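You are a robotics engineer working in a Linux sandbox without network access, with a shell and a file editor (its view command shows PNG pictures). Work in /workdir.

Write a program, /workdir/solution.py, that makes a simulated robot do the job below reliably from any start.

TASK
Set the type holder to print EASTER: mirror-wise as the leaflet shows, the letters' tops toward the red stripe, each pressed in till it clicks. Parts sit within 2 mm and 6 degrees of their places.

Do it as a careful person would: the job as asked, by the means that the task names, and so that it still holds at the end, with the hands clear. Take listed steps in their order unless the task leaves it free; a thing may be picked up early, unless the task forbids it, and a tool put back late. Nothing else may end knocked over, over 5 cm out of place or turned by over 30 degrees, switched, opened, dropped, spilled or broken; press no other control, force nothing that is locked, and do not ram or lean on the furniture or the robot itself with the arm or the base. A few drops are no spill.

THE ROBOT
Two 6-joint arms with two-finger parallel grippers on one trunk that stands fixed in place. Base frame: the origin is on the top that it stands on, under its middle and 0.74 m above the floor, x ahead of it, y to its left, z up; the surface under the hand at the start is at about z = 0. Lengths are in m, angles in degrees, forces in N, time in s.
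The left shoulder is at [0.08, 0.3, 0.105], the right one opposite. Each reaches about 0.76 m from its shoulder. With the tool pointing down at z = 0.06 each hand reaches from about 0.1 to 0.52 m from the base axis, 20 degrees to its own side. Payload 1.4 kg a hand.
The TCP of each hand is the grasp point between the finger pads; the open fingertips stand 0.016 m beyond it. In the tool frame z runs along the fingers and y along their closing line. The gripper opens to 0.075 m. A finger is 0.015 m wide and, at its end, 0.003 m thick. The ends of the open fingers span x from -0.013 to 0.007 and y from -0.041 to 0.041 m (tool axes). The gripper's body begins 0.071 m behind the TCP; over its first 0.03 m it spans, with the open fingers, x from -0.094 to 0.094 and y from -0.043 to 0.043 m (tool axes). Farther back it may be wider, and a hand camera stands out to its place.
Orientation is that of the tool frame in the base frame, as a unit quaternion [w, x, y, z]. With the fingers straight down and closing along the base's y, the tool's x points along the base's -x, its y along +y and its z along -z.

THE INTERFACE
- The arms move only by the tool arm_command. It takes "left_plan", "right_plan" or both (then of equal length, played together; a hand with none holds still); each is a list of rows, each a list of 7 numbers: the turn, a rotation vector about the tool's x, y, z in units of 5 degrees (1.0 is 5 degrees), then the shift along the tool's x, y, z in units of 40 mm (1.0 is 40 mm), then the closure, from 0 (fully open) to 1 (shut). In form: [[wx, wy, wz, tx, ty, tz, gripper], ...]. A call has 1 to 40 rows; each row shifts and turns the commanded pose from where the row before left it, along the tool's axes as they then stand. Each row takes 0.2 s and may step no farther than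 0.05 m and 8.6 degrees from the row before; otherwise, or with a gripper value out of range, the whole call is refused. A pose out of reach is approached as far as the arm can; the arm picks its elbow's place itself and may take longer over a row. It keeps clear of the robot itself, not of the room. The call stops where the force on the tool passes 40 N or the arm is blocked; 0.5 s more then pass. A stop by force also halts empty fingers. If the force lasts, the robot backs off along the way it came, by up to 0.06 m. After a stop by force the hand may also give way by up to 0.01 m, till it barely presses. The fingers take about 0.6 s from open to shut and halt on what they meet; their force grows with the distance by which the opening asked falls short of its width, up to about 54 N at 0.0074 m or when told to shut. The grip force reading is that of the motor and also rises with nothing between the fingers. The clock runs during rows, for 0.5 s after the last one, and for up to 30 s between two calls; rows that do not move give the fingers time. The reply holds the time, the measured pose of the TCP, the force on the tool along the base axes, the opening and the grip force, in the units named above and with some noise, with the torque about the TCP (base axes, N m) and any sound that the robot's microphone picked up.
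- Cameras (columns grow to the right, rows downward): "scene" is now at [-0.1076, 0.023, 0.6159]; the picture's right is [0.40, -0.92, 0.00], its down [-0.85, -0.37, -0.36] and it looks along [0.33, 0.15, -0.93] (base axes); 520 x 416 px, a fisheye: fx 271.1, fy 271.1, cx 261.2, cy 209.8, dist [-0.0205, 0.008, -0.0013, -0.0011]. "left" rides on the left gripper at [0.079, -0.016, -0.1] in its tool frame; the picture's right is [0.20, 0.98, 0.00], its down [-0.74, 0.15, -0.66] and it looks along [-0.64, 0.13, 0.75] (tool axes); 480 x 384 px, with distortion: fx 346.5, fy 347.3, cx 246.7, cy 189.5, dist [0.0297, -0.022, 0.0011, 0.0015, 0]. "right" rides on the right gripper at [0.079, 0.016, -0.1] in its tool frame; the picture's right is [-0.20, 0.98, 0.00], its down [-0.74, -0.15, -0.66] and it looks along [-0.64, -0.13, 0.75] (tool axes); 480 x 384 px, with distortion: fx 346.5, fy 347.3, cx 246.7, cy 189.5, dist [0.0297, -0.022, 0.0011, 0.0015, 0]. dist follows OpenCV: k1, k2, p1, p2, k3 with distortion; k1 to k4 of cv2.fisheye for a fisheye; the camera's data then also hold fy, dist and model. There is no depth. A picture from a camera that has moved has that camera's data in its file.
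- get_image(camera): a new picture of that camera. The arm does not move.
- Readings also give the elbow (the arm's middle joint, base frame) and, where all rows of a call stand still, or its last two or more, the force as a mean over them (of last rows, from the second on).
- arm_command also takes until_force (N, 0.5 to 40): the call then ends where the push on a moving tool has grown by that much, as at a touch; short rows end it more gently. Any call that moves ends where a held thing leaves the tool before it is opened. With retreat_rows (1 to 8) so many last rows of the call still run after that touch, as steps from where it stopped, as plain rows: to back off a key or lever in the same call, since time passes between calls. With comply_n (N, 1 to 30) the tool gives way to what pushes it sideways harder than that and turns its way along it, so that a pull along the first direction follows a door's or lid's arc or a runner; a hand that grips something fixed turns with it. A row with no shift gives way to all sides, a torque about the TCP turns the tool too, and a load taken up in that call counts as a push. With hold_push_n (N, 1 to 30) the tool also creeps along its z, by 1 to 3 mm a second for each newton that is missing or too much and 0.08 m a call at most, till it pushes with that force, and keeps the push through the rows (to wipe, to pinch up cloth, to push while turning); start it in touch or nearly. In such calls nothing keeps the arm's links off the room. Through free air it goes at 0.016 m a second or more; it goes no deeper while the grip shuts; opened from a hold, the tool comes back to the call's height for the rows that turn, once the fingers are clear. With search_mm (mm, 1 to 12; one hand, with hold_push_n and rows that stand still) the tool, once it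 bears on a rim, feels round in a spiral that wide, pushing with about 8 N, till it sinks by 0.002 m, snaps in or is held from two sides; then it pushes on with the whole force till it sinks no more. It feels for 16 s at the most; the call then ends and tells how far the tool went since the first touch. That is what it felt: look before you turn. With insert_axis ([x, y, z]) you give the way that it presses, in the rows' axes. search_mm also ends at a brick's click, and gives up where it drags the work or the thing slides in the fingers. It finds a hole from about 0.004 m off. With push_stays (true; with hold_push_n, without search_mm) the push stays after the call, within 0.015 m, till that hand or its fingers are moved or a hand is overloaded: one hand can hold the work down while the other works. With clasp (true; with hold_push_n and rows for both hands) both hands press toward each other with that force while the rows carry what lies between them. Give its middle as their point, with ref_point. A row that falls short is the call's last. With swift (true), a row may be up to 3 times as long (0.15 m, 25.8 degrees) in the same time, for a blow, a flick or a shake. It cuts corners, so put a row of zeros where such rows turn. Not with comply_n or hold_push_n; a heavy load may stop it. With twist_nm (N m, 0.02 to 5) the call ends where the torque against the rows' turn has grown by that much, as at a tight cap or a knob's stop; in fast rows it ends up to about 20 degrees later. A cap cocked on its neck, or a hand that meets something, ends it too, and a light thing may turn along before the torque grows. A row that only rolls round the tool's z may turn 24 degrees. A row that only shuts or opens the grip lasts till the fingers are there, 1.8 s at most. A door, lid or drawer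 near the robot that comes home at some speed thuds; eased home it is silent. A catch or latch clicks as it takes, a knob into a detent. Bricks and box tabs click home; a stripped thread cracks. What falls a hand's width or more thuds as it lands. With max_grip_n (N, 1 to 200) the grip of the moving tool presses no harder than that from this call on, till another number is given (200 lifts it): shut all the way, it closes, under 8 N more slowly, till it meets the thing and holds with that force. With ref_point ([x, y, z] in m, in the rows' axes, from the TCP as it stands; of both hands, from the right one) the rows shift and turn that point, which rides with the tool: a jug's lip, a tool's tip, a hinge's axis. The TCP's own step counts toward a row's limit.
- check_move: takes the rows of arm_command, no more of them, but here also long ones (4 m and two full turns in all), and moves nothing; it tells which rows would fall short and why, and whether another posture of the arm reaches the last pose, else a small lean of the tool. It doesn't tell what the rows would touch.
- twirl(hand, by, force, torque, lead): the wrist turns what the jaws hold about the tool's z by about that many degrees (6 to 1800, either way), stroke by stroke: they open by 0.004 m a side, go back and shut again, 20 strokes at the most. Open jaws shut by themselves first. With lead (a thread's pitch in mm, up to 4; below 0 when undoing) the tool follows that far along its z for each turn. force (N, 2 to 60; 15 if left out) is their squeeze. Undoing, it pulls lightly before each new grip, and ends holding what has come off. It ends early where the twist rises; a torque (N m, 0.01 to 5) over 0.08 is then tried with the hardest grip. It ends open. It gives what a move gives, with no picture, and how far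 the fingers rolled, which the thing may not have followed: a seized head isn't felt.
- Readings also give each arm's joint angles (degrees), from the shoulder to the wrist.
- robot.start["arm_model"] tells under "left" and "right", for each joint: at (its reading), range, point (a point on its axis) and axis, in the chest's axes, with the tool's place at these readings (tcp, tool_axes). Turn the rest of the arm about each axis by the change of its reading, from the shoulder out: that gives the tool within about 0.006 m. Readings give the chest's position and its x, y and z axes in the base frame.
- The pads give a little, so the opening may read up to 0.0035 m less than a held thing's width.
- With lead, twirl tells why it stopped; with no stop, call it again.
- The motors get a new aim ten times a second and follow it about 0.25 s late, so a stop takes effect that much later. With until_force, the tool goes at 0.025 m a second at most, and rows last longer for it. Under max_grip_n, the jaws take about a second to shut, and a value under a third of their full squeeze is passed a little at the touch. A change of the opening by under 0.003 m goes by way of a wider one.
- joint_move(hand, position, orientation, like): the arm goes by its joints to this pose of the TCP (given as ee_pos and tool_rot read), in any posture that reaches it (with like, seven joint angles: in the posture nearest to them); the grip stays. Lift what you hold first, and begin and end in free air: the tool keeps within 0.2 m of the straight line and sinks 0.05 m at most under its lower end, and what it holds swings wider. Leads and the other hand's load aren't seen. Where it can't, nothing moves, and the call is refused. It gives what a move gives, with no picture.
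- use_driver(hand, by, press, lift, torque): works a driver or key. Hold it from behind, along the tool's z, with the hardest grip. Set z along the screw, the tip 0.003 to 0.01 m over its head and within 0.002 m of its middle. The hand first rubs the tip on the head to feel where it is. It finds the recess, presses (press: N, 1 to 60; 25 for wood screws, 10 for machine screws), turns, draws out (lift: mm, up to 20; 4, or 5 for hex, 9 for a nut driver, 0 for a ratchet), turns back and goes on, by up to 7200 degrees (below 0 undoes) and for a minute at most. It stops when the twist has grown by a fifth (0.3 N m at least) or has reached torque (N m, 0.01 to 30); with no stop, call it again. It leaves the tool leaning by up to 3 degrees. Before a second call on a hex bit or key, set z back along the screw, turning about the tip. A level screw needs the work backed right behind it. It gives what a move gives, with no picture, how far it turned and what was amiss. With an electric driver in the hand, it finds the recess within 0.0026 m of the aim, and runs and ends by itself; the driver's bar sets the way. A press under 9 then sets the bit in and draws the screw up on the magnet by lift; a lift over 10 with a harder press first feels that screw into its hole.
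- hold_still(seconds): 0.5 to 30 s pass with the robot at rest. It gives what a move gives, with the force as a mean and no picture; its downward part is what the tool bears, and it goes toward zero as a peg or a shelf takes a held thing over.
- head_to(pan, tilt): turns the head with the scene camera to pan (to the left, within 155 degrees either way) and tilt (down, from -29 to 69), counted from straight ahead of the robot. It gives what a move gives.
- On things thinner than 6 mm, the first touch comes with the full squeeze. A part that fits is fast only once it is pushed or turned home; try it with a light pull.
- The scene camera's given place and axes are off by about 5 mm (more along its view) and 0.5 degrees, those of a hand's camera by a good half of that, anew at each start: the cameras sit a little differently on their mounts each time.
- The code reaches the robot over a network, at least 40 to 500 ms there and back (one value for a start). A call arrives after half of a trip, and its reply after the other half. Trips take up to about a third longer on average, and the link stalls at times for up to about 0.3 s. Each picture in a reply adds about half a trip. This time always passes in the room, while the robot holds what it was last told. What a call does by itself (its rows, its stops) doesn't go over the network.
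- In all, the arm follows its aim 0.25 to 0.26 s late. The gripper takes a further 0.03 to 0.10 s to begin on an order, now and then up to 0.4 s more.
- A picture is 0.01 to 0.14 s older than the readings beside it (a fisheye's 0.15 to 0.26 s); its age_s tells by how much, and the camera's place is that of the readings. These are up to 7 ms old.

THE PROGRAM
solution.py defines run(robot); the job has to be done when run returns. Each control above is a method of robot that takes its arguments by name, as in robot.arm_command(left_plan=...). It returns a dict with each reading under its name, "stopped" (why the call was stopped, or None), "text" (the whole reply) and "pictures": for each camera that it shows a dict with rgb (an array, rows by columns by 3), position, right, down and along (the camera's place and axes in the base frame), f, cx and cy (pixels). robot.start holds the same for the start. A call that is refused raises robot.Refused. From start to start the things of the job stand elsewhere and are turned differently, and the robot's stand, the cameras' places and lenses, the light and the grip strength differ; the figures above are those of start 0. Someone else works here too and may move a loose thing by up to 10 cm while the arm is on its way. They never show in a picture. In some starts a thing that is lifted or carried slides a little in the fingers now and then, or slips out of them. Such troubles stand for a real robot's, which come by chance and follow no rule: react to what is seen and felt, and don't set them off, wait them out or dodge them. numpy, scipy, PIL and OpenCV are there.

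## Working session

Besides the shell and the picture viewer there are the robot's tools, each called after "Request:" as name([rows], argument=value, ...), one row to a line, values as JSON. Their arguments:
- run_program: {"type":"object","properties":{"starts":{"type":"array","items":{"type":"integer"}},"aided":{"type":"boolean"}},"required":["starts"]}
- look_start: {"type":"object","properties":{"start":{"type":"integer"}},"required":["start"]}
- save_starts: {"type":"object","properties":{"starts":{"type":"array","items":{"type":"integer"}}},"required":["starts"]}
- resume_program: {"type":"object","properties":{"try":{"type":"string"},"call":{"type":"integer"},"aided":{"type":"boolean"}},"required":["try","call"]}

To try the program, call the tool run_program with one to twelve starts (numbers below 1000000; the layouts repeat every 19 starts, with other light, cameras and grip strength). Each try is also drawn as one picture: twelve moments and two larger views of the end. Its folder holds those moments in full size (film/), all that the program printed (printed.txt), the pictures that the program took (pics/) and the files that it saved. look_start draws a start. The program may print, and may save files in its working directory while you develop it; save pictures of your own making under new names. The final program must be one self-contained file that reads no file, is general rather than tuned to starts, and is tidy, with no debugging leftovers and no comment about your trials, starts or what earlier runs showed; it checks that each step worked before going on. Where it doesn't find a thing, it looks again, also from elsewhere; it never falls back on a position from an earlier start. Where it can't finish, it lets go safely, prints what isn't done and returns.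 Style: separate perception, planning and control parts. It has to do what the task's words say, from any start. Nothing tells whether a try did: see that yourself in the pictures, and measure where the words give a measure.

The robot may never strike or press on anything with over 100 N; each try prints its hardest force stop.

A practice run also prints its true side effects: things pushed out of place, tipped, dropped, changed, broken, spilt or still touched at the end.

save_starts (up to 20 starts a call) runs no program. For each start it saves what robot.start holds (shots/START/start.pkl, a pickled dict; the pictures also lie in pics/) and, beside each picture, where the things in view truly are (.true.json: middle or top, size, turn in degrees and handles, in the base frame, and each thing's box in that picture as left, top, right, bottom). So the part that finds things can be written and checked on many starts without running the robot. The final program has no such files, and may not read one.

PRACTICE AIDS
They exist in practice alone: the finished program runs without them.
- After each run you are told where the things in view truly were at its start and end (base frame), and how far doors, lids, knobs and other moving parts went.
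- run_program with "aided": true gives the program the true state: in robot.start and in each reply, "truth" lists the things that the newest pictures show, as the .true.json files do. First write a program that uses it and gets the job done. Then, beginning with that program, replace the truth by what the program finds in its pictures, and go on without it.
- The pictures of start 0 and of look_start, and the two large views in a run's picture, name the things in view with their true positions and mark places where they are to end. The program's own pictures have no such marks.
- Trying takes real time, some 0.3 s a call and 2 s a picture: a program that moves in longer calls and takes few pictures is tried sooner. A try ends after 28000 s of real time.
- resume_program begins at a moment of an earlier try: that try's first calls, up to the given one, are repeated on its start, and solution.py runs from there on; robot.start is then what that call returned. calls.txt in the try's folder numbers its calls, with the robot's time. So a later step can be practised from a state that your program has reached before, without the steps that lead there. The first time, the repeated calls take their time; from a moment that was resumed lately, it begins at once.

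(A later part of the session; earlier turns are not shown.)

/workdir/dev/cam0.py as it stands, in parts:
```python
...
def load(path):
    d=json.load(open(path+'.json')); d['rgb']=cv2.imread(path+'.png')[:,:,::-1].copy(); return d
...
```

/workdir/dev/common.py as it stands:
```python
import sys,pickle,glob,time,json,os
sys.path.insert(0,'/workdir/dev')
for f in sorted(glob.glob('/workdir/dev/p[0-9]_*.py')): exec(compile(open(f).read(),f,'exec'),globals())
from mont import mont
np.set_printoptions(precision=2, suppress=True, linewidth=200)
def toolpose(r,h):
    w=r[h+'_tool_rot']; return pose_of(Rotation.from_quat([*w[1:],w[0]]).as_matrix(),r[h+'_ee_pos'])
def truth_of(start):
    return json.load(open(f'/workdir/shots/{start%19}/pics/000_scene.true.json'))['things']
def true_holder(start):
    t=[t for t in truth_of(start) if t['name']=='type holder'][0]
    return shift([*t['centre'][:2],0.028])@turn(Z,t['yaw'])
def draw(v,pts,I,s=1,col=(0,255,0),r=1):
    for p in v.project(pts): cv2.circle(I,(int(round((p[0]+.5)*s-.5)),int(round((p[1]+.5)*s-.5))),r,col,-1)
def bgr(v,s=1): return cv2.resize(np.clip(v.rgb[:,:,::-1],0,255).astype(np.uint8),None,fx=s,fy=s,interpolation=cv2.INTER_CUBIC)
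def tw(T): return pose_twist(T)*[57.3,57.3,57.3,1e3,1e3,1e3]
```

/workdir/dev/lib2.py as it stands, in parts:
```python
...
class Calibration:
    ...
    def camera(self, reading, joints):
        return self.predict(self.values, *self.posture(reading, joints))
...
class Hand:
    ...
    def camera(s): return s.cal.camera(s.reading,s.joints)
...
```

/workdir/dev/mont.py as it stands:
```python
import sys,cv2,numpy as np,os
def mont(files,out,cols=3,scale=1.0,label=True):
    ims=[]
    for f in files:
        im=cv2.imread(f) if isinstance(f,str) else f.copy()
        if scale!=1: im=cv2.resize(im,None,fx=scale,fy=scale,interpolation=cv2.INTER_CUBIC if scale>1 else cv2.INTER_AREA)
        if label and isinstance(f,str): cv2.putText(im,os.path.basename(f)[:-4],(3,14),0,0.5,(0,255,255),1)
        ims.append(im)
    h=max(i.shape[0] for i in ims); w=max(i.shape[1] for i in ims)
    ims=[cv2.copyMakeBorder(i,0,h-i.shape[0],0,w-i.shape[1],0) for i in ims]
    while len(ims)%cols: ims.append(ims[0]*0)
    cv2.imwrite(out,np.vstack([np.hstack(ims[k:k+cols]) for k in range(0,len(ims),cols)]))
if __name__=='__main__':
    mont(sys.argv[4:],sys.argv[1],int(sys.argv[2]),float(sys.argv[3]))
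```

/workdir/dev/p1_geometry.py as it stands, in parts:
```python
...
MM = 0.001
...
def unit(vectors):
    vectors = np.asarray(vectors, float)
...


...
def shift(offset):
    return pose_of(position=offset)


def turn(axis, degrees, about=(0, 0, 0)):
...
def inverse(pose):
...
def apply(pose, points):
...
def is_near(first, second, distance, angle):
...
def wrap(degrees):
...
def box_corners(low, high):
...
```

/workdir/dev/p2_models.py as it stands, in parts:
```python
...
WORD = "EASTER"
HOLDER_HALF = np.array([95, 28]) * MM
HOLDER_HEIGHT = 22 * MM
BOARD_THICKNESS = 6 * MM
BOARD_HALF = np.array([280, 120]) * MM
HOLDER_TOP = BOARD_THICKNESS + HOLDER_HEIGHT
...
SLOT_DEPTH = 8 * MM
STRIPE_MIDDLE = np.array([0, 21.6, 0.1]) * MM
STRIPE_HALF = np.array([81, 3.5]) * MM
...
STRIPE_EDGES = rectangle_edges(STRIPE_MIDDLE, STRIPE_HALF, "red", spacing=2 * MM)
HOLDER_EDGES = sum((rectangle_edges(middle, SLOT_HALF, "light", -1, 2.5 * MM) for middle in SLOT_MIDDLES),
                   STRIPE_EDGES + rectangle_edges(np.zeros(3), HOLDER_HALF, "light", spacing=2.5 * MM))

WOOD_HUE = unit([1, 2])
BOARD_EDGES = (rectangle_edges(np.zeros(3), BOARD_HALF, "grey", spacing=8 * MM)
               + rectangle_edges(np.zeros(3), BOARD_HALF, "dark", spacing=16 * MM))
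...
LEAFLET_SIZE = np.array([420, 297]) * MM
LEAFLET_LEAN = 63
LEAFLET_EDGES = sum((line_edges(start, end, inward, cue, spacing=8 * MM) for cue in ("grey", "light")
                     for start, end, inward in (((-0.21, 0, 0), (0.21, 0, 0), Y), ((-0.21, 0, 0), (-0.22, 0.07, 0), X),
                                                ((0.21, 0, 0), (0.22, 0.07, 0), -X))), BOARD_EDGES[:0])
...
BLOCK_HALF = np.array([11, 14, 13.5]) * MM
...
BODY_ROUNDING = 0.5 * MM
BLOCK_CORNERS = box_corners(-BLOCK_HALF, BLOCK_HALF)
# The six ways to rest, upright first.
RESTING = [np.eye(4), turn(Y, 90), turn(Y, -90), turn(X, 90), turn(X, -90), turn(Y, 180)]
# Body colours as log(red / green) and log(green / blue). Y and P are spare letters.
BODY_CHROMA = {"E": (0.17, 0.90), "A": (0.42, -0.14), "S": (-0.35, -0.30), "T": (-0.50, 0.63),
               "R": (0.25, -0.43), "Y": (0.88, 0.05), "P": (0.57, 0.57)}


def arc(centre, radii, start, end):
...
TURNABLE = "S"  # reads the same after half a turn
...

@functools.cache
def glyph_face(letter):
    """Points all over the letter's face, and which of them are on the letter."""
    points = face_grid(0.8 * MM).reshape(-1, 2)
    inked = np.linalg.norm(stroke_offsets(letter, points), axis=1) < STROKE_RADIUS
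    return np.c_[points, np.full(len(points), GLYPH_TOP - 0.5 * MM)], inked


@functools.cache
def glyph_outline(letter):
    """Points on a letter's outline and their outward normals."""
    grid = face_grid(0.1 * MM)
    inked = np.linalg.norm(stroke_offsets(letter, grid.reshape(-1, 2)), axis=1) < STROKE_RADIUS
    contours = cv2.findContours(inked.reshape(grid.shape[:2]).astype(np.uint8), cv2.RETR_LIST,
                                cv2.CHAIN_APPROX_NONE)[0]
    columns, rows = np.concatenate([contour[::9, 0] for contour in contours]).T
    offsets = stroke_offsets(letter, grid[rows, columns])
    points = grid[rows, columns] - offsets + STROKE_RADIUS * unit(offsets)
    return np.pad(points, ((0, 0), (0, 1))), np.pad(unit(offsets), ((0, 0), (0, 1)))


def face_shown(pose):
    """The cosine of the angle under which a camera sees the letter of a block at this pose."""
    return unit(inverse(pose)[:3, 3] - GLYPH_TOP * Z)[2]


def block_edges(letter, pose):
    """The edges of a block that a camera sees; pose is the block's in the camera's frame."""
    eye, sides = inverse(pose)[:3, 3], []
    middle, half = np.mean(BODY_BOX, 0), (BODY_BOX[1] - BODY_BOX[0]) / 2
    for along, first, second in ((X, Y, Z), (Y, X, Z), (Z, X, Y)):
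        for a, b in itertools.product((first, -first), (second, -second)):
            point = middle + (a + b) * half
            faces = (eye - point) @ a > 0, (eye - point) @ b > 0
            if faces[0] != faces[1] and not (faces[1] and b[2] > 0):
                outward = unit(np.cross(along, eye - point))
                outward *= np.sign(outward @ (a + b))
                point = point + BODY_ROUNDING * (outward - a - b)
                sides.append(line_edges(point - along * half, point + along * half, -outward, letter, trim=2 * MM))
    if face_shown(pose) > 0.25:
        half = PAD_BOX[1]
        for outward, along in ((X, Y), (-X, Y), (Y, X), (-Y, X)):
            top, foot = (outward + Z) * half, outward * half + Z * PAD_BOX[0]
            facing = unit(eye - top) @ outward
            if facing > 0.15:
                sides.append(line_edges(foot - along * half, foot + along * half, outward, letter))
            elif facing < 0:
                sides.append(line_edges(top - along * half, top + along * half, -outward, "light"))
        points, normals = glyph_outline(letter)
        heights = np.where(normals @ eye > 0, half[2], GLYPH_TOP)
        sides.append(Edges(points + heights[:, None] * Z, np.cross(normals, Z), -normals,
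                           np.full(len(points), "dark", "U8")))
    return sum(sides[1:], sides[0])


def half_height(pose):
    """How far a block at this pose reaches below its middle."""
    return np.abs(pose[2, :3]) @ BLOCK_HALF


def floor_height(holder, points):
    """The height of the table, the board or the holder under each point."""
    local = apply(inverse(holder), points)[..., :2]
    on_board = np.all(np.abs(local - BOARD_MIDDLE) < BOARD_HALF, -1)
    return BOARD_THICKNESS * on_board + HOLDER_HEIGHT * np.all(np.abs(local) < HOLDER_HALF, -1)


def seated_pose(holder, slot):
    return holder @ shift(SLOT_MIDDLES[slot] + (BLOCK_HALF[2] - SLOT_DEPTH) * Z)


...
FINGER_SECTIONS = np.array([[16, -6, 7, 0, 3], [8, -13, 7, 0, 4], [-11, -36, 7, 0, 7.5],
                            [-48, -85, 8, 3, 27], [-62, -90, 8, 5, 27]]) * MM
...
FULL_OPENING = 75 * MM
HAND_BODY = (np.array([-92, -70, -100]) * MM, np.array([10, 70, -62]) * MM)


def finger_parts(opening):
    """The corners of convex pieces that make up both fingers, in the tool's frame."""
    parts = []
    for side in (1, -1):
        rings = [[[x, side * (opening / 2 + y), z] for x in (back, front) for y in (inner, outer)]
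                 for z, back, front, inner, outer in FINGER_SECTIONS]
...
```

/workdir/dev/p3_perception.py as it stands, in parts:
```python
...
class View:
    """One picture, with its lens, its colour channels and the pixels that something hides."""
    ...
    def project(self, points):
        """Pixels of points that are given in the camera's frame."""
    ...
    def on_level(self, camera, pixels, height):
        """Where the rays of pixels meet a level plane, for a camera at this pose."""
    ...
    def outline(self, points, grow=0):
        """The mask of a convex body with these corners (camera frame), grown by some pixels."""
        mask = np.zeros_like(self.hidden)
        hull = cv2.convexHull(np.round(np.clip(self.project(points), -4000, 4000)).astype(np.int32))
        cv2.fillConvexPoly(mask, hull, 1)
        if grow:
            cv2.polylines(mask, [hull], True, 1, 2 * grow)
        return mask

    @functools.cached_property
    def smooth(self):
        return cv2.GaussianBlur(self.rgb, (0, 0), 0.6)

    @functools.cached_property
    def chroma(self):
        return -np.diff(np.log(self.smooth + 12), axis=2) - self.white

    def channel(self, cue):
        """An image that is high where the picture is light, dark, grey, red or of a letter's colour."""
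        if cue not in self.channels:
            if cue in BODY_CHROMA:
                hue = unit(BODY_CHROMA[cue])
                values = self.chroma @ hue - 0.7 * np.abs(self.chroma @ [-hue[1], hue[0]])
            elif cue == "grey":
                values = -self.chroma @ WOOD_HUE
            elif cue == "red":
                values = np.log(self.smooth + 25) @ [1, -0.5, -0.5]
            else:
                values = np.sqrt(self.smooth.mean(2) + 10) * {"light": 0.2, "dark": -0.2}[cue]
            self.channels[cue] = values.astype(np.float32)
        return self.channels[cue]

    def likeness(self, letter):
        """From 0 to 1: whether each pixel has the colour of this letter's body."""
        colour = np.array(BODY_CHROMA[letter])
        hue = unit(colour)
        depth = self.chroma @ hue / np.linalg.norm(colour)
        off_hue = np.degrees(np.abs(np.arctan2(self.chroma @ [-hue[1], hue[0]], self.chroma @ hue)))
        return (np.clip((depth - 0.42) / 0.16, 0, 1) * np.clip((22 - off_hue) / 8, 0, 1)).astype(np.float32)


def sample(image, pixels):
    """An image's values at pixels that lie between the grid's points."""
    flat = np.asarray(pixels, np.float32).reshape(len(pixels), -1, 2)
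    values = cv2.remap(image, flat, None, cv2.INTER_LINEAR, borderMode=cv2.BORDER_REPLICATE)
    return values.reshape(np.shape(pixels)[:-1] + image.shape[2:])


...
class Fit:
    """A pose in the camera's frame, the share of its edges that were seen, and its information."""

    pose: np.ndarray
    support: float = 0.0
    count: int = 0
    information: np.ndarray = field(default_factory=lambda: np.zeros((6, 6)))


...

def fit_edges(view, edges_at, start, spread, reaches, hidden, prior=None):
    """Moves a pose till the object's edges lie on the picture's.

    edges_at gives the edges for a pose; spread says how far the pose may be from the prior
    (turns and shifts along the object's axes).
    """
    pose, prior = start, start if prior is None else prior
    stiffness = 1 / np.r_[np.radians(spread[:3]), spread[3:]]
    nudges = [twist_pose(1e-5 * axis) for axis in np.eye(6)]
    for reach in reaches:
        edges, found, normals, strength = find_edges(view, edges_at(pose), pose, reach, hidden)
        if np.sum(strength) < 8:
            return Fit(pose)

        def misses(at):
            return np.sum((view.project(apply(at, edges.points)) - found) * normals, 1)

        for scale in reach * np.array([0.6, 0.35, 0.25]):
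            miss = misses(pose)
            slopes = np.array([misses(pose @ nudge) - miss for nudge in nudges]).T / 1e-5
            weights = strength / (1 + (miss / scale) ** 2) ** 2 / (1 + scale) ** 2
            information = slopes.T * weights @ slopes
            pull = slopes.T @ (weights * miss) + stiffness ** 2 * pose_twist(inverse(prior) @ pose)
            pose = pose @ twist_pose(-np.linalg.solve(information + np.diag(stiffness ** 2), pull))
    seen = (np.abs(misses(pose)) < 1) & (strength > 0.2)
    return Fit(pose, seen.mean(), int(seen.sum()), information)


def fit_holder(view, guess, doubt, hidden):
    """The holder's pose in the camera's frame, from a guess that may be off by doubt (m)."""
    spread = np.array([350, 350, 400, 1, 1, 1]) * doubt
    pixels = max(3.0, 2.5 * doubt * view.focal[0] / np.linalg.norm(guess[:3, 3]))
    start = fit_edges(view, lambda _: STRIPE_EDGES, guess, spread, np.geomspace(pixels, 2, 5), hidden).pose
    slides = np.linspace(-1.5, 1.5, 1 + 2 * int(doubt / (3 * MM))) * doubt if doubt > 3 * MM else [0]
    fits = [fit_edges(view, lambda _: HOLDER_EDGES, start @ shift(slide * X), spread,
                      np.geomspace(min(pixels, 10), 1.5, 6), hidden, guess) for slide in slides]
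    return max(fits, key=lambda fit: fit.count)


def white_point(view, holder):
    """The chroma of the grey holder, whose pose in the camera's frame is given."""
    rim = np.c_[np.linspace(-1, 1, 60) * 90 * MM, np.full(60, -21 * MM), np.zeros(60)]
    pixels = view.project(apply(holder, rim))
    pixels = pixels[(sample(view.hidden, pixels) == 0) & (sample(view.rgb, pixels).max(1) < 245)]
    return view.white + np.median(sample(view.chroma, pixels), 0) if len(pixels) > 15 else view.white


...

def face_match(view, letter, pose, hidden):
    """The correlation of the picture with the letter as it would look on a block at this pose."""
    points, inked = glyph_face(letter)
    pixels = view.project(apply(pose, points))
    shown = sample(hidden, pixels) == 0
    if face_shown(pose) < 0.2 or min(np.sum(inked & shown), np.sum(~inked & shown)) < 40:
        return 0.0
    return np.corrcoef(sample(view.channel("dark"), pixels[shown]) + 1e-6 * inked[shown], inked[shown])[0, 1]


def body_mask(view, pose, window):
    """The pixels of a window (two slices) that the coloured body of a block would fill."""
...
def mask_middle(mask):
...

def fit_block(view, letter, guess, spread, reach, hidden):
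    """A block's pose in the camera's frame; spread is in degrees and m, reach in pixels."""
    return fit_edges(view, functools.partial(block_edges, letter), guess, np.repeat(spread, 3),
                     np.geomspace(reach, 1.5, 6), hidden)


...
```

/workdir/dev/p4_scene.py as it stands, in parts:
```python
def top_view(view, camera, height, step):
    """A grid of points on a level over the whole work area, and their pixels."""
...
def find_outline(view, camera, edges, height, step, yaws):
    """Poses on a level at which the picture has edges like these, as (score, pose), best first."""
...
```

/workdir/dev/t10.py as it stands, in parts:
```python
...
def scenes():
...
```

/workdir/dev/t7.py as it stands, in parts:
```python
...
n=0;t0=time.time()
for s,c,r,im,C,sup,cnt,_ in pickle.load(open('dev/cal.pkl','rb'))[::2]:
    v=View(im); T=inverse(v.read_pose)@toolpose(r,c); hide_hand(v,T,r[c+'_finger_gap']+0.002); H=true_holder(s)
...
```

View /workdir/view/m.png

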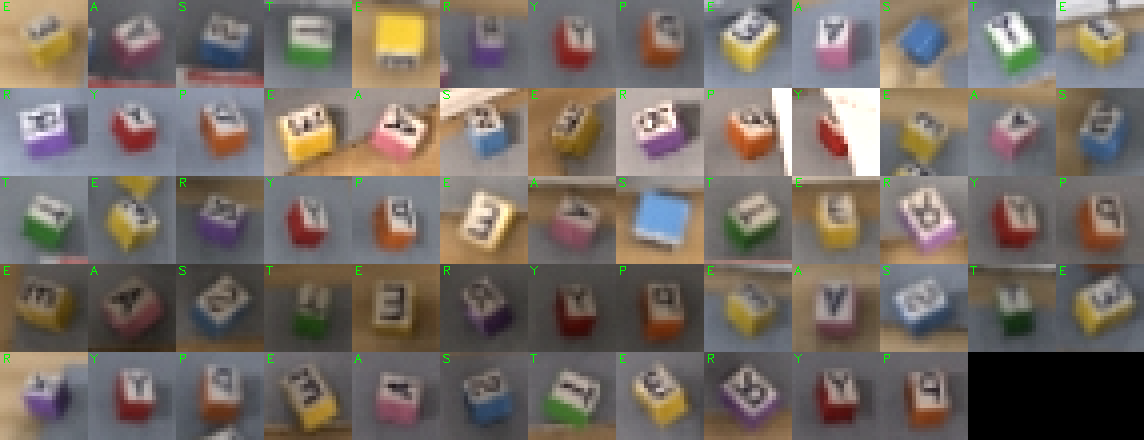

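```bash
cd /workdir; python3 - <<'EOF'
s=open('dev/p2_models.py').read()
a=s.index('def floor_height'); b=s.index('def seated_pose')
s=s[:a]+s[b:]
s=s.replace('''def block_edges(letter, pose):
    """The edges of a block that a camera sees; pose is the block's in the camera's frame."""''','''def block_edges(letter, pose, sunk=0.0):
    """The edges of a block that a camera sees, but for the lowest part if that is sunk in a slot."""''')
s=s.replace('''                           np.full(len(points), "dark", "U8")))
    return sum(sides[1:], sides[0])''','''                           np.full(len(points), "dark", "U8")))
    edges = sum(sides[1:], sides[0])
    return edges[edges.points[:, 2] > sunk - BLOCK_HALF[2] - MM]''')
s=s.replace('''    return np.abs(pose[2, :3]) @ BLOCK_HALF''','''    return np.abs(pose[..., 2, :3]) @ BLOCK_HALF''')
s+='''

@functools.cache
def hand_points(opening):
    """Points all over the edges of the fingers and of the gripper's body, in the tool's frame."""
    heights = np.r_[np.linspace(16, -11, 7), np.linspace(-17, -62, 7)] * MM
    sections = [np.interp(-heights, -FINGER_SECTIONS[:, 0], column) for column in FINGER_SECTIONS.T]
    fingers = [[x, side * (opening / 2 + y), z] for z, back, front, inner, outer in zip(*sections)
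               for x in (back, front) for y in (inner, outer) for side in (1, -1)]
    return np.r_[fingers, box_grid(*HAND_BODY, (5, 6, 2))]


def box_grid(low, high, counts):
    return np.array(list(itertools.product(*map(np.linspace, low, high, counts))))


# ======================================================================================
# What is known of the table.
# ======================================================================================


@dataclass(eq=False)
class Block:
    """A loose block. It is exact once a hand has seen it close up, and read if its letter showed."""

    letter: str
    pose: np.ndarray
    exact: bool = False
    read: bool = False
    quality: float = 0.0

    @property
    def place(self):
        return self.pose[:3, 3]


@dataclass
class World:
    """The poses of the holder, the board and the leaflet, the loose blocks and the filled slots."""

    holder: np.ndarray = None
    board: np.ndarray = None
    leaflet: np.ndarray = None
    blocks: list = field(default_factory=list)
    filled: set = field(default_factory=set)

    def supports(self):
        """The things on which a block may lie, as boxes: (pose of the middle, half size)."""
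        boxes = [(shift(-Z), np.array([3, 3, 1]))]
        for top, half, height in ((self.board, BOARD_HALF, BOARD_THICKNESS), (self.holder, HOLDER_HALF, HOLDER_HEIGHT)):
            if top is not None:
                boxes.append((top @ shift(-height / 2 * Z), np.r_[half, height / 2]))
        return boxes + [(seated_pose(self.holder, slot), BLOCK_HALF) for slot in self.filled]

    def obstacles(self, without=None):
        boxes = self.supports()
        boxes += [(block.pose, BLOCK_HALF if block.exact else ROUGH_BLOCK_HALF)
                  for block in self.blocks if block is not without]
        if self.leaflet is not None:
            half = np.r_[LEAFLET_SIZE / 2, 50 * MM]
            boxes.append((self.leaflet @ turn(X, LEAFLET_LEAN) @ shift(half * [0, 1, -1]), half + 4 * MM))
        return boxes

    def floor_height(self, points):
        return np.max([np.all(np.abs(apply(inverse(pose), points))[..., :2] < half[:2], -1) * (pose[2, 3] + half[2])
                       for pose, half in self.supports()], 0)

    def note(self, block):
        """Puts a block that was seen in place of what was thought to lie there."""
        self.forget(block.place, 20 * MM)
        self.blocks = [other for other in self.blocks if other.exact or other.letter != block.letter
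                       or np.linalg.norm(other.place - block.place) > 35 * MM] + [block]

    def forget(self, place, radius):
        self.blocks = [block for block in self.blocks if np.linalg.norm((block.place - place)[:2]) > radius]


def clearances(boxes, points):
    """How far each cloud of points (the last two axes) keeps off each box."""
    points, gaps = np.swapaxes(points, -1, -2).astype(np.float32), []
    for pose, half in boxes:
        back = inverse(pose).astype(np.float32)
        outside = np.abs(back[:3, :3] @ points + back[:3, 3:]) - np.float32(half)[:, None]
        gaps.append(outside.max(-2).min(-1))
    return np.stack(gaps, -1)
'''
s=s.replace('''BLOCK_CORNERS = box_corners(-BLOCK_HALF, BLOCK_HALF)
''','''BLOCK_CORNERS = box_corners(-BLOCK_HALF, BLOCK_HALF)
ROUGH_BLOCK_HALF = np.array([22, 22, 15]) * MM
''')
s=s.replace('''HAND_BODY = (np.array([-92, -70, -100]) * MM, np.array([10, 70, -62]) * MM)
''','''HAND_BODY = (np.array([-92, -70, -100]) * MM, np.array([10, 70, -62]) * MM)
CAMERA_BODY = (np.array([-22, -22, -26]) * MM, np.array([22, 22, 0]) * MM)
WRIST_BODY = (np.array([-40, -35, -35]) * MM, np.array([115, 35, 90]) * MM)  # outward, sideways, up
# The robot's own fixed parts as boxes: the head's pole with its foot, and each arm's plate and turntable.
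ROBOT_BOXES = [(shift([0, y, 0]) @ shift(x * X), np.array(half) * MM) for x, y, half in (
    (0, 0, (28, 28, 700)), (0, 0, (45, 45, 50)), (0.06, 0.3, (36, 100, 12)), (0.06, -0.3, (36, 100, 12)),
    (0.06, 0.3, (40, 40, 140)), (0.06, -0.3, (40, 40, 140)))]
''')
open('dev/p2_models.py','w').write(s)

s=open('dev/p3_perception.py').read()
a=s.index('def fit_block')
s=s[:a]+'''def fit_block(view, letter, guess, reach, sunk=0.0):
    """The block near a guess of its pose in the camera's frame, or None; reach is in pixels."""
    fit = fit_edges(view, functools.partial(block_edges, letter, sunk=sunk), guess, np.repeat([6, 4 * MM], 3),
                    np.geomspace(reach, 1.5, 6), view.hidden)
    if fit.count < 30 or fit.support < 0.55:
        return None
    match = face_match(view, letter, fit.pose)
    read = match > 0.7 and (letter in TURNABLE or match > face_match(view, letter, fit.pose @ turn(Z, 180)))
    return Block(letter, fit.pose, True, read, fit.support + (match - 0.5) * (face_shown(fit.pose) > 0.25))


def window_round(view, point):
    """The part of the picture (two slices) in which a block at a point of the camera's frame lies."""
    radius = 42 * MM * view.focal[0] / np.linalg.norm(point)
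    middle = np.clip(view.project(point)[::-1], 0, view.hidden.shape)
    return tuple(slice(max(0, int(at - radius)), int(at + radius)) for at in middle)


def follow_block(view, letter, guess, axis, sunk=0.0):
    """The block near where it was, though it may have slid, or turned about an axis; or None."""
    def is_sure(block):
        return block and block.quality > (1.1 if face_shown(block.pose) > 0.35 else 0.75)

    best = fit_block(view, letter, guess, 8, sunk)
    if is_sure(best):
        return best
    window = window_round(view, guess[:3, 3])
    shown = 1 - view.hidden[window]
    near = view.outline(apply(guess, 1.7 * BLOCK_CORNERS))[window]
    observed = (view.likeness(letter)[window] > 0.5) * shown * near
    found = [best]
    for angle in (0, 12, -12, 24, -24, 36, -36) if observed.sum() > 60 else ():
        start = turn(axis, angle, guess[:3, 3]) @ guess
        for _ in range(3):
            miss = mask_middle(observed) - mask_middle(body_mask(view, start, window) & shown)
            start = shift(np.r_[miss / view.focal * start[2, 3], 0]) @ start
        found.append(fit_block(view, letter, start, 10, sunk))
    best = max(filter(None, found), key=lambda block: block.quality, default=None)
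    return best if best and best.quality > (0.9 if face_shown(best.pose) > 0.35 else 0.62) else None


def recognise_block(view, camera, world, letter, blob):
    """The block that explains a blob of its colour in a hand's picture, or None."""
    middle, to_camera = mask_middle(blob), inverse(camera)
    start = view.on_level(camera, middle, 20 * MM)[0]
    floor = world.floor_height(start)
    window = window_round(view, apply(to_camera, start))
    shown, observed = 1 - view.hidden[window], blob[window]

    def overlap(pose):
        predicted = body_mask(view, pose, window) & shown
        return np.sum(predicted & observed) / max(1, np.sum(predicted | observed))

    def guesses(rests):
        ranked = []
        for rest, yaw in itertools.product(range(len(rests)), range(0, 360, 10)):
            pose = turn(Z, yaw) @ rests[rest]
            height, aim = floor + half_height(pose), middle
            for _ in range(3):
                pose[:3, 3] = view.on_level(camera, aim, height)[0]
                aim = aim + mask_middle(observed) - mask_middle(body_mask(view, to_camera @ pose, window) & shown)
            guess = to_camera @ pose
            ranked.append((overlap(guess) + 0.3 * face_match(view, letter, guess), rest, yaw, guess))
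        chosen = []
        for _, rest, yaw, guess in sorted(ranked, key=lambda item: -item[0]):
            if len(chosen) < 10 and not any(rest == other and abs(wrap(yaw - at)) < 25 for other, at, _ in chosen):
                chosen.append((rest, yaw, guess))
        return [guess for _, _, guess in chosen]

    blocks = []
    for rests in (RESTING, LEANING):
        for guess in guesses(rests):
            block = fit_block(view, letter, guess, 8)
            if block and overlap(block.pose) > 0.55 and share_shown(view, block.pose) > 0.75:
                block.quality += overlap(block.pose)
                block.pose = camera @ block.pose
                afloat = abs(block.place[2] - half_height(block.pose) - world.floor_height(block.place))
                block.quality -= min(max(0, afloat - 7 * MM) / (50 * MM), 0.3)
                blocks.append(block)
                if block.quality > 2.15:
                    return block
        if letter not in WORD or any(block.quality > 1.7 for block in blocks):
            break
    return max(blocks, key=lambda block: block.quality, default=None)


def share_shown(view, pose):
    """How much of a block at this pose in the camera's frame is in the picture and not hidden."""
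    return np.mean(sample(view.hidden, view.project(apply(pose, box_grid(-BLOCK_HALF, BLOCK_HALF, (4, 4, 4))))) == 0)


def coloured_blobs(view, letter, excluded):
    labels, count = ndimage.label(ndimage.binary_opening((view.likeness(letter) > 0.5) & (excluded == 0)))
    sizes = np.bincount(labels.ravel())
    return [(labels == label).astype(np.uint8) for label in range(1, count + 1) if sizes[label] > 40]


def fixture_mask(view, camera, world, grow):
    """The pixels whose colours are not those of loose blocks: stripe, seated letters and leaflet."""
    holder = inverse(camera) @ world.holder
    stripe = STRIPE_MIDDLE + box_corners(-np.r_[STRIPE_HALF, 0], np.r_[STRIPE_HALF, 0])
    mask = view.outline(apply(holder, stripe), grow) | seated_mask(view, holder, world.filled, grow)
    if world.leaflet is not None:
        sheet = box_grid([-LEAFLET_SIZE[0] / 2, 10 * MM, 0], [LEAFLET_SIZE[0] / 2, LEAFLET_SIZE[1], 0], (12, 12, 1))
        sheet = apply(inverse(camera) @ world.leaflet @ turn(X, LEAFLET_LEAN), sheet)
        if np.any(sheet[:, 2] > 0.03):
            mask |= view.outline(sheet[sheet[:, 2] > 0.03])
    return mask


def blocks_in_view(view, camera, world, place, radius):
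    """The loose blocks round a place in a hand's picture; those that show badly are rough."""
    blocks, excluded = [], view.hidden | fixture_mask(view, camera, world, 4)
    for letter in BODY_CHROMA:
        for blob in coloured_blobs(view, letter, excluded):
            rough = view.on_level(camera, mask_middle(blob), 20 * MM)[0]
            area = blob.sum() * (np.linalg.norm(rough - camera[:3, 3]) / view.focal[0]) ** 2
            if 60 * MM * MM < area < 1800 * MM * MM and np.linalg.norm((rough - place)[:2]) < radius:
                blocks.append(recognise_block(view, camera, world, letter, blob))
    return sorted(filter(None, blocks), key=lambda block: block.quality)
'''
s=s.replace('''def face_match(view, letter, pose, hidden):''','''def face_match(view, letter, pose):''').replace('''    shown = sample(hidden, pixels) == 0
    if face_shown''','''    shown = sample(view.hidden, pixels) == 0
    if face_shown''')
a=s.index('def fit_holder'); b=s.index('def white_point')
s=s[:a]+'''def seated_mask(view, holder, slots, grow):
    """The pixels of the blocks in these slots; holder is the holder's pose in the camera's frame."""
    mask = np.zeros_like(view.hidden)
    for slot in slots:
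        corners = apply(seated_pose(holder, slot), box_corners(SLOT_DEPTH * Z - BLOCK_HALF, BLOCK_HALF))
        mask |= view.outline(corners, grow)
    return mask


def fit_holder(view, guess, doubt, filled=(), covered=0):
    """The holder's pose in the camera's frame, from a guess that may be off by doubt (m)."""
    spread = np.array([350, 350, 400, 1, 1, 1]) * min(doubt, 10 * MM)
    pixels = max(3.0, 2.5 * doubt * view.focal[0] / np.linalg.norm(guess[:3, 3]))

    def hidden(pose):
        return view.hidden | covered | seated_mask(view, pose, filled, 2)

    start = fit_edges(view, lambda _: STRIPE_EDGES, guess, spread, np.geomspace(pixels, 2, 5), hidden(guess)).pose
    slides = np.linspace(-1.5, 1.5, 1 + 2 * int(doubt / (3 * MM))) * doubt if doubt > 3 * MM else [0]
    starts = [start @ shift(slide * X) for slide in slides] + [guess] * bool(filled)
    fits = [fit_edges(view, lambda _: HOLDER_EDGES, pose, spread, np.geomspace(min(pixels, 10), 1.5, 6), hidden(pose))
            for pose in starts]
    best = max(fits, key=lambda fit: fit.count)
    return fit_edges(view, lambda _: HOLDER_EDGES, best.pose, spread, (2.5, 1.5, 1.5), hidden(best.pose))


'''+s[b:]
s=s.replace('''def fit_edges(view, edges_at, start, spread, reaches, hidden, prior=None):''','''def fit_edges(view, edges_at, start, spread, reaches, hidden):''').replace('''may be from the prior''','''may be from start''').replace('''    pose, prior = start, start if prior is None else prior
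''','''    pose = start
''').replace("inverse(prior) @ pose","inverse(start) @ pose")
s=s.replace('''    """A pose in the camera's frame, the share of its edges that were seen, and its information."""''','''    """A pose in the camera's frame, with the share and the number of its edge points that were seen."""''').replace('''    information: np.ndarray = field(default_factory=lambda: np.zeros((6, 6)))
''','').replace("int(seen.sum()), information)","int(seen.sum()))")
open('dev/p3_perception.py','w').write(s)
s=open('dev/p2_models.py').read()
s=s.replace('''# Body colours as''','''LEANING = [turn(axis, angle) @ rest for rest in RESTING for axis in (X, Y) for angle in (-28, 28)]
# Body colours as''')
open('dev/p2_models.py','w').write(s)
EOF
cat >> dev/p4_scene.py <<'EOF'


def find_holder(view, camera, yaws, filled, covered=0):
    """The best fit of the holder anywhere in a picture, for these yaws."""
    guesses = []
    for _, pose in find_outline(view, camera, HOLDER_EDGES, HOLDER_TOP, 2.5 * MM, yaws):
        if len(guesses) < 4 and not any(is_near(pose, other, 8 * MM, 12) for other in guesses):
            guesses.append(pose)
    fits = [fit_holder(view, inverse(camera) @ guess, 3 * MM, filled, covered) for guess in guesses]
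    return max(fits, key=lambda fit: fit.count * fit.support)


def shows_holder(fit):
    return fit.support > 0.62 and fit.count > 80


def find_board(view, camera):
    score, pose = find_outline(view, camera, BOARD_EDGES, BOARD_THICKNESS, 5 * MM, range(0, 180, 2))[0]
    return pose if score > 0.25 else None


def find_leaflet(view, camera):
    score, pose = find_outline(view, camera, LEAFLET_EDGES, 0, 5 * MM, range(-140, -38, 2))[0]
    return pose if score > 0.45 else None


def spot_blocks(view, camera, world):
    """Rough places of the loose blocks in the scene picture, by their coloured sides."""
    step = 2.5 * MM
    points, pixels = top_view(view, camera, 18 * MM, step)
    excluded = view.hidden | fixture_mask(view, camera, world, 2)
    spots = []
    for letter in BODY_CHROMA:
        colour = sample(view.likeness(letter) * (excluded == 0), pixels)
        near, wide = (ndimage.uniform_filter(colour, size) * (size * step) ** 2 for size in (13, 25))
        area = near - 0.7 * (wide - near)
        peaked = ndimage.gaussian_filter(colour, 3)
        for peak in zip(*np.nonzero((peaked == ndimage.maximum_filter(peaked, 13)) & (area > 35 * MM * MM))):
            spots.append((area[peak], letter, points[peak] + 7 * MM * unit((points[peak] - camera[:3, 3]) * [1, 1, 0])))
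    blocks = []
    for area, letter, place in sorted(spots, key=lambda spot: -spot[0]):
        if all(np.linalg.norm((place - block.place)[:2]) > 22 * MM for block in blocks):
            blocks.append(Block(letter, shift([*place[:2], world.floor_height(place) + BLOCK_HALF[2]]), quality=area / MM ** 2))
    return blocks
EOF
cat > dev/t12.py <<'EOF'
from common import *
for n,(s,im,white,C) in pickle.load(open('dev/scenes.pkl','rb')).items():
    v=View(im,white); t=time.time()
    w=World(true_holder(s),find_board(v,C),find_leaflet(v,C))
    B=spot_blocks(v,C,w); T=[t for t in truth_of(s) if t['name'].endswith('block')]
    out=[]
    for b in B:
        t=min(T,key=lambda t:np.linalg.norm(t['centre']-b.place)); d=np.linalg.norm(t['centre']-b.place)*1e3
        if d>30: out.append('FP %s%d(%.2f,%.2f)'%(b.letter,b.quality,*b.place[:2]))
        elif d>10 or t['name'][7].upper()!=b.letter: out.append('OFF %s/%s %d'%(b.letter,t['name'][7],d))
    for t in T:
        if min(np.linalg.norm(t['centre']-b.place) for b in B)>0.03: out.append('MISS '+t['name'][7]+str(t['centre']))
    print(s,len(B),' '.join(out))
EOF
python3 dev/t12.py
```

```text
0 14 FP R692(0.22,0.62) FP R208(0.68,-0.55) FP P77(-0.00,-0.10) FP P55(0.12,-0.07) FP P39(-0.00,-0.15) FP P39(0.08,-0.06)
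1 12 OFF E/e 15 FP R525(0.27,0.59) FP P42(0.52,-0.46) FP A40(0.68,-0.56) FP P35(0.37,0.43)
2 10 FP R591(0.27,0.55) FP E352(0.25,0.62)
3 41 OFF R/r 10 FP R422(0.26,0.55) FP P228(0.25,0.59) FP E190(0.25,0.62) FP P132(0.15,0.24) FP P119(0.37,0.46) FP P115(-0.04,-0.11) FP P115(0.13,0.52) FP P107(-0.02,0.07) FP P93(0.06,-0.14) FP P93(-0.01,0.12) FP P89(0.11,0.27) FP P84(0.29,0.33) FP P83(0.29,0.27) FP P83(0.18,0.58) FP P75(0.53,0.48) FP P74(0.00,-0.13) FP P72(-0.04,0.50) FP P68(0.05,0.49) FP P58(-0.04,0.46) FP P57(0.17,0.51) FP P57(0.30,0.60) FP P53(-0.00,0.24) FP P53(0.08,0.18) FP P51(0.24,0.36) FP P51(0.03,0.17) FP P49(-0.04,-0.15) FP P48(0.05,0.53) FP P47(0.00,-0.19) FP P46(-0.04,0.37) FP P40(0.02,0.08) FP P39(0.07,0.05) FP P39(0.45,0.38) FP P38(-0.00,0.32)
4 10 FP R599(0.27,0.59) FP P39(0.16,-0.29)
5 37 FP R714(0.27,0.55) FP E358(0.26,0.62) FP P239(0.26,0.59) FP P216(0.53,0.48) FP P173(0.05,-0.18) FP P166(0.17,0.48) FP P151(-0.04,-0.07) FP P111(-0.02,0.07) FP P102(0.13,0.52) FP E98(0.29,0.34) FP A92(0.25,0.53) FP P90(0.12,0.45) FP P89(0.24,0.36) FP P87(0.18,0.57) FP P62(-0.04,0.37) FP E59(0.38,0.44) FP P57(-0.00,0.27) FP P48(0.63,0.54) FP P44(-0.04,0.32) FP P44(0.01,0.59) FP P44(0.58,0.51) FP P42(0.05,0.43) FP E42(0.11,0.28) FP P40(0.05,0.49) FP E39(-0.01,0.11) FP E39(0.15,0.19) FP E38(0.11,0.23) FP P38(-0.04,-0.10) FP E37(0.20,0.23)
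6 26 FP R268(0.22,0.62) FP P132(0.33,0.62) FP P130(-0.04,0.12) FP P81(0.12,0.47) FP P65(0.12,0.56) FP P62(0.20,0.58) FP P61(0.02,0.17) FP P60(0.12,0.62) FP P52(0.25,0.55) FP P46(0.19,0.50) FP P42(0.08,0.62) FP P42(0.14,0.27) FP P39(0.07,0.58) FP P37(-0.01,0.44) FP P36(0.16,0.48) FP P36(0.02,0.09) FP P35(0.24,0.37) FP P35(0.00,0.59)
7 12 FP R529(0.22,0.59) FP R156(0.68,-0.59) FP R70(0.63,-0.56) FP P53(0.46,-0.43)
8 9 FP R595(0.22,0.54) FP E445(0.20,0.62)
9 11 FP P67(0.53,0.38) FP E57(0.43,0.49) FP P50(0.46,0.40) FP P45(0.27,-0.63)
10 21 FP P75(0.18,-0.21) FP P70(0.17,-0.29) FP P67(0.06,-0.60) FP P54(0.68,0.25) FP P52(0.15,-0.48) FP P49(0.13,-0.23) FP P47(0.28,0.15) FP P46(0.48,-0.42) FP P40(0.45,0.45) FP P40(0.15,-0.54) FP P38(0.52,0.36) FP P38(0.36,0.32) FP P36(0.47,-0.03)
11 11 OFF E/e 11 FP R501(0.18,0.50) OFF Y/y 12 FP E55(0.35,0.62) FP Y45(0.26,-0.13)
12 9 FP S314(0.55,-0.48)
13 8 FP P43(0.48,0.43)
14 13 FP P67(0.68,0.19) FP P50(0.27,-0.59) FP P39(0.53,0.37) FP P39(0.37,0.34) FP P37(0.46,0.45)
15 37 FP R548(0.22,0.50) FP P186(0.33,0.41) FP P166(0.21,0.54) FP P166(-0.00,-0.24) FP P138(0.00,-0.19) FP P134(0.24,0.22) FP P131(0.23,0.13) FP P125(0.34,0.62) FP P120(-0.04,-0.10) FP P116(0.13,0.53) FP P115(0.25,0.31) FP P113(0.08,0.47) FP P105(0.11,0.26) FP P89(0.14,-0.04) FP P85(0.14,0.05) FP P83(0.48,0.43) FP P81(0.01,-0.13) FP P71(0.13,-0.10) FP P70(0.10,0.15) FP P68(0.48,0.37) FP P64(0.40,0.30) FP P57(0.14,0.08) FP P54(-0.01,-0.30) FP P51(0.08,0.43) FP P46(-0.02,0.11) FP P45(0.09,-0.00) FP P41(0.62,0.54) FP P39(0.66,0.56) FP P37(-0.02,0.15) FP P37(0.03,0.14)
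16 47 FP P175(0.39,0.08) OFF A/y 14 FP P146(0.57,0.40) FP P139(0.58,0.52) FP P133(-0.00,-0.32) FP P131(0.33,0.44) FP P129(-0.03,-0.06) FP P122(0.22,0.08) FP P121(0.62,0.54) FP P117(0.58,0.01) FP P117(0.48,0.37) FP P112(0.47,0.28) FP P108(0.23,0.14) FP P104(0.11,0.27) FP P99(0.52,0.39) FP P96(0.42,-0.09) FP P95(0.66,0.54) FP P89(0.41,0.40) FP E87(-0.00,-0.29) FP P84(0.10,0.10) FP P84(0.24,0.27) FP P83(0.11,-0.48) FP P78(0.54,0.02) FP P74(0.33,0.62) FP P73(0.24,0.17) FP P69(0.13,-0.21) FP P68(0.02,-0.07) FP P68(0.31,0.26) FP P60(0.51,0.26) FP P57(0.08,-0.18) FP P56(0.09,0.03) FP P54(0.32,0.36) FP P51(0.25,0.55) FP P50(0.24,0.21) FP E47(0.60,0.27) FP P43(0.35,0.13) FP P43(0.32,0.39) FP P37(0.03,0.08) FP P36(0.40,0.35) FP P36(0.40,0.25)
17 22 FP R542(0.17,0.54) FP E522(0.33,0.62) FP P122(0.28,0.57) FP P94(0.16,0.59) FP P83(0.26,0.37) FP P79(0.19,0.31) OFF E/e 12 FP P67(-0.04,-0.08) FP P63(0.08,0.58) FP P57(0.19,0.27) FP P48(0.05,0.18) FP P42(0.15,0.49) FP P40(0.05,0.10) FP P39(0.09,0.16) FP P35(0.13,0.28)
18 8 
0 14 FP R433(0.68,-0.55) FP R341(0.63,-0.51) FP S261(0.49,-0.54) FP P94(-0.00,-0.09) FP P37(0.13,-0.05) FP P36(0.12,-0.08)
12 10 FP S302(0.53,-0.50) FP R241(0.68,-0.45)
6 19 FP R414(0.68,-0.55) FP S349(0.48,-0.55) FP R311(0.63,-0.51) FP P116(0.33,0.62) FP P92(-0.04,0.09) FP P77(0.28,0.58) FP P65(0.24,0.47) FP P55(0.08,0.62) FP P49(0.24,0.43) FP P40(0.25,0.55) FP P35(0.02,0.16)
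7 13 FP S408(0.48,-0.60) FP R266(0.68,-0.61) FP R203(0.64,-0.56) FP P55(0.54,-0.62) FP P38(0.47,-0.44)
```

```bash
cd /workdir; cat > dev/t13.py <<'EOF'
from common import *
ims=[]
def scatter(v,label):
    I=np.zeros((220,220,3),np.uint8); c=v.chroma.reshape(-1,2); q=np.clip((c+[0.7,0.7])*110,0,219).astype(int)
    Hh=np.zeros((220,220)); np.add.at(Hh,(219-q[:,1],q[:,0]),1); I[:]=np.clip(np.log(Hh+1)*70,0,255)[...,None]
    for l,c in BODY_CHROMA.items(): cv2.putText(I,l,(int((c[0]+.7)*110)-4,219-int((c[1]+.7)*110)+4),0,.4,(0,0,255))
    cv2.circle(I,(77,219-77),2,(0,255,0)); cv2.putText(I,label,(2,215),0,.4,(0,255,255)); return I
for n,(s,im,white,C) in pickle.load(open('dev/scenes.pkl','rb')).items():
    if n in (0,3,5,9,12,15,16,17,18,21): ims.append(scatter(View(im,white),'scene %d'%s))
cal=pickle.load(open('dev/cal.pkl','rb'))
for s,c,r,im,C,sup,cnt,_ in cal[3::11]:
    v=View(im); ims.append(scatter(View(im,white_point(v,inverse(C)@true_holder(s))),'%s %d'%(c,s)))
mont(ims,'view/m.png',5)
EOF
python3 dev/t13.py
```

```text
(no output)
```

View /workdir/view/m.png

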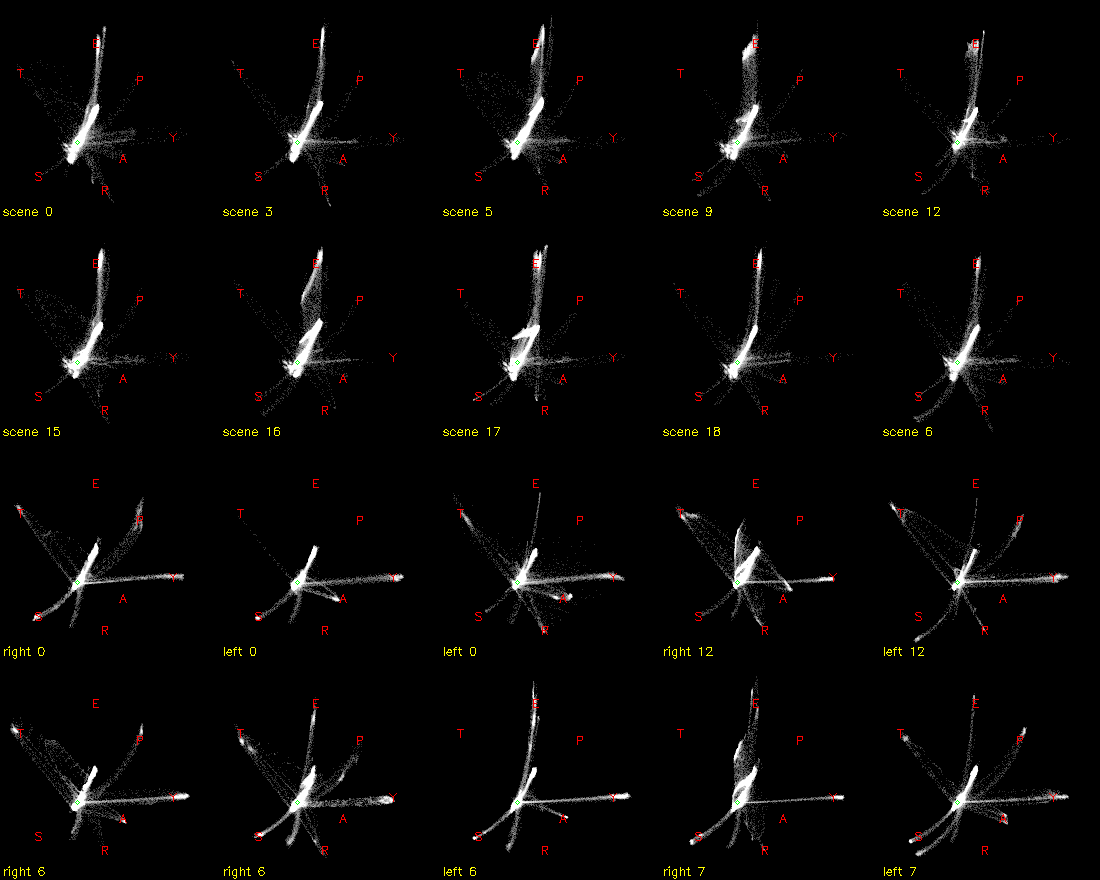

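```bash
cd /workdir; python3 - <<'EOF'
s=open('dev/p3_perception.py').read()
a=s.index('    def likeness'); b=s.index('def sample')
s=s[:a]+'''    @functools.cached_property
    def unlike_wood(self):
        share = np.clip(self.chroma @ WOOD_CHROMA / (WOOD_CHROMA @ WOOD_CHROMA), 0, 1)
        return np.clip((np.linalg.norm(self.chroma - share[..., None] * WOOD_CHROMA, axis=2) - 0.05) / 0.06, 0, 1)

    def likeness(self, letter):
        """From 0 to 1: whether each pixel has the colour of this letter's body."""
        colour = np.array(BODY_CHROMA[letter])
        hue = unit(colour)
        depth = self.chroma @ hue / np.linalg.norm(colour)
        off_hue = np.degrees(np.abs(np.arctan2(self.chroma @ [-hue[1], hue[0]], self.chroma @ hue)))
        likeness = np.clip((depth - 0.42) / 0.16, 0, 1) * np.clip((22 - off_hue) / 8, 0, 1) * self.unlike_wood
        return likeness.astype(np.float32)


'''+s[b:]
s=s.replace("WOOD_HUE","unit(WOOD_CHROMA)")
open('dev/p3_perception.py','w').write(s)
s=open('dev/p2_models.py').read()
s=s.replace("WOOD_HUE = unit([1, 2])\n","").replace('''"P": (0.57, 0.57)}
''','''"P": (0.57, 0.57)}
WOOD_CHROMA = np.array([0.22, 0.39])
''')
open('dev/p2_models.py','w').write(s)
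EOF
python3 dev/t12.py
```

```text
0 10 FP R692(0.22,0.62) FP R208(0.68,-0.55)
1 10 OFF E/e 15 FP R525(0.27,0.59) FP A40(0.68,-0.56)
2 10 FP R591(0.27,0.55) FP E384(0.25,0.62)
3 10 OFF R/r 10 FP R422(0.26,0.55) FP E320(0.25,0.62)
4 9 FP R599(0.27,0.59)
5 12 FP R714(0.27,0.55) FP E520(0.26,0.62) FP A92(0.25,0.53) FP P42(0.49,0.39)
6 9 FP R268(0.22,0.62)
7 11 FP R529(0.22,0.59) FP R156(0.68,-0.59) FP R70(0.63,-0.56)
8 9 FP R595(0.22,0.54) FP E511(0.20,0.62)
9 7 
10 8 
11 11 OFF E/e 11 FP R501(0.18,0.50) OFF Y/y 12 FP E76(0.35,0.62) FP Y45(0.26,-0.13)
12 9 FP S314(0.55,-0.48)
13 7 
14 8 
15 8 FP R548(0.22,0.50)
16 8 OFF A/y 14
17 10 FP E561(0.33,0.62) FP R542(0.17,0.54) OFF E/e 12
18 8 
0 11 FP R433(0.68,-0.55) FP R341(0.63,-0.51) FP S261(0.49,-0.54)
12 10 FP S302(0.53,-0.50) FP R241(0.68,-0.45)
6 11 FP R414(0.68,-0.55) FP S349(0.48,-0.55) FP R311(0.63,-0.51)
7 11 FP S408(0.48,-0.60) FP R266(0.68,-0.61) FP R203(0.64,-0.56)
```

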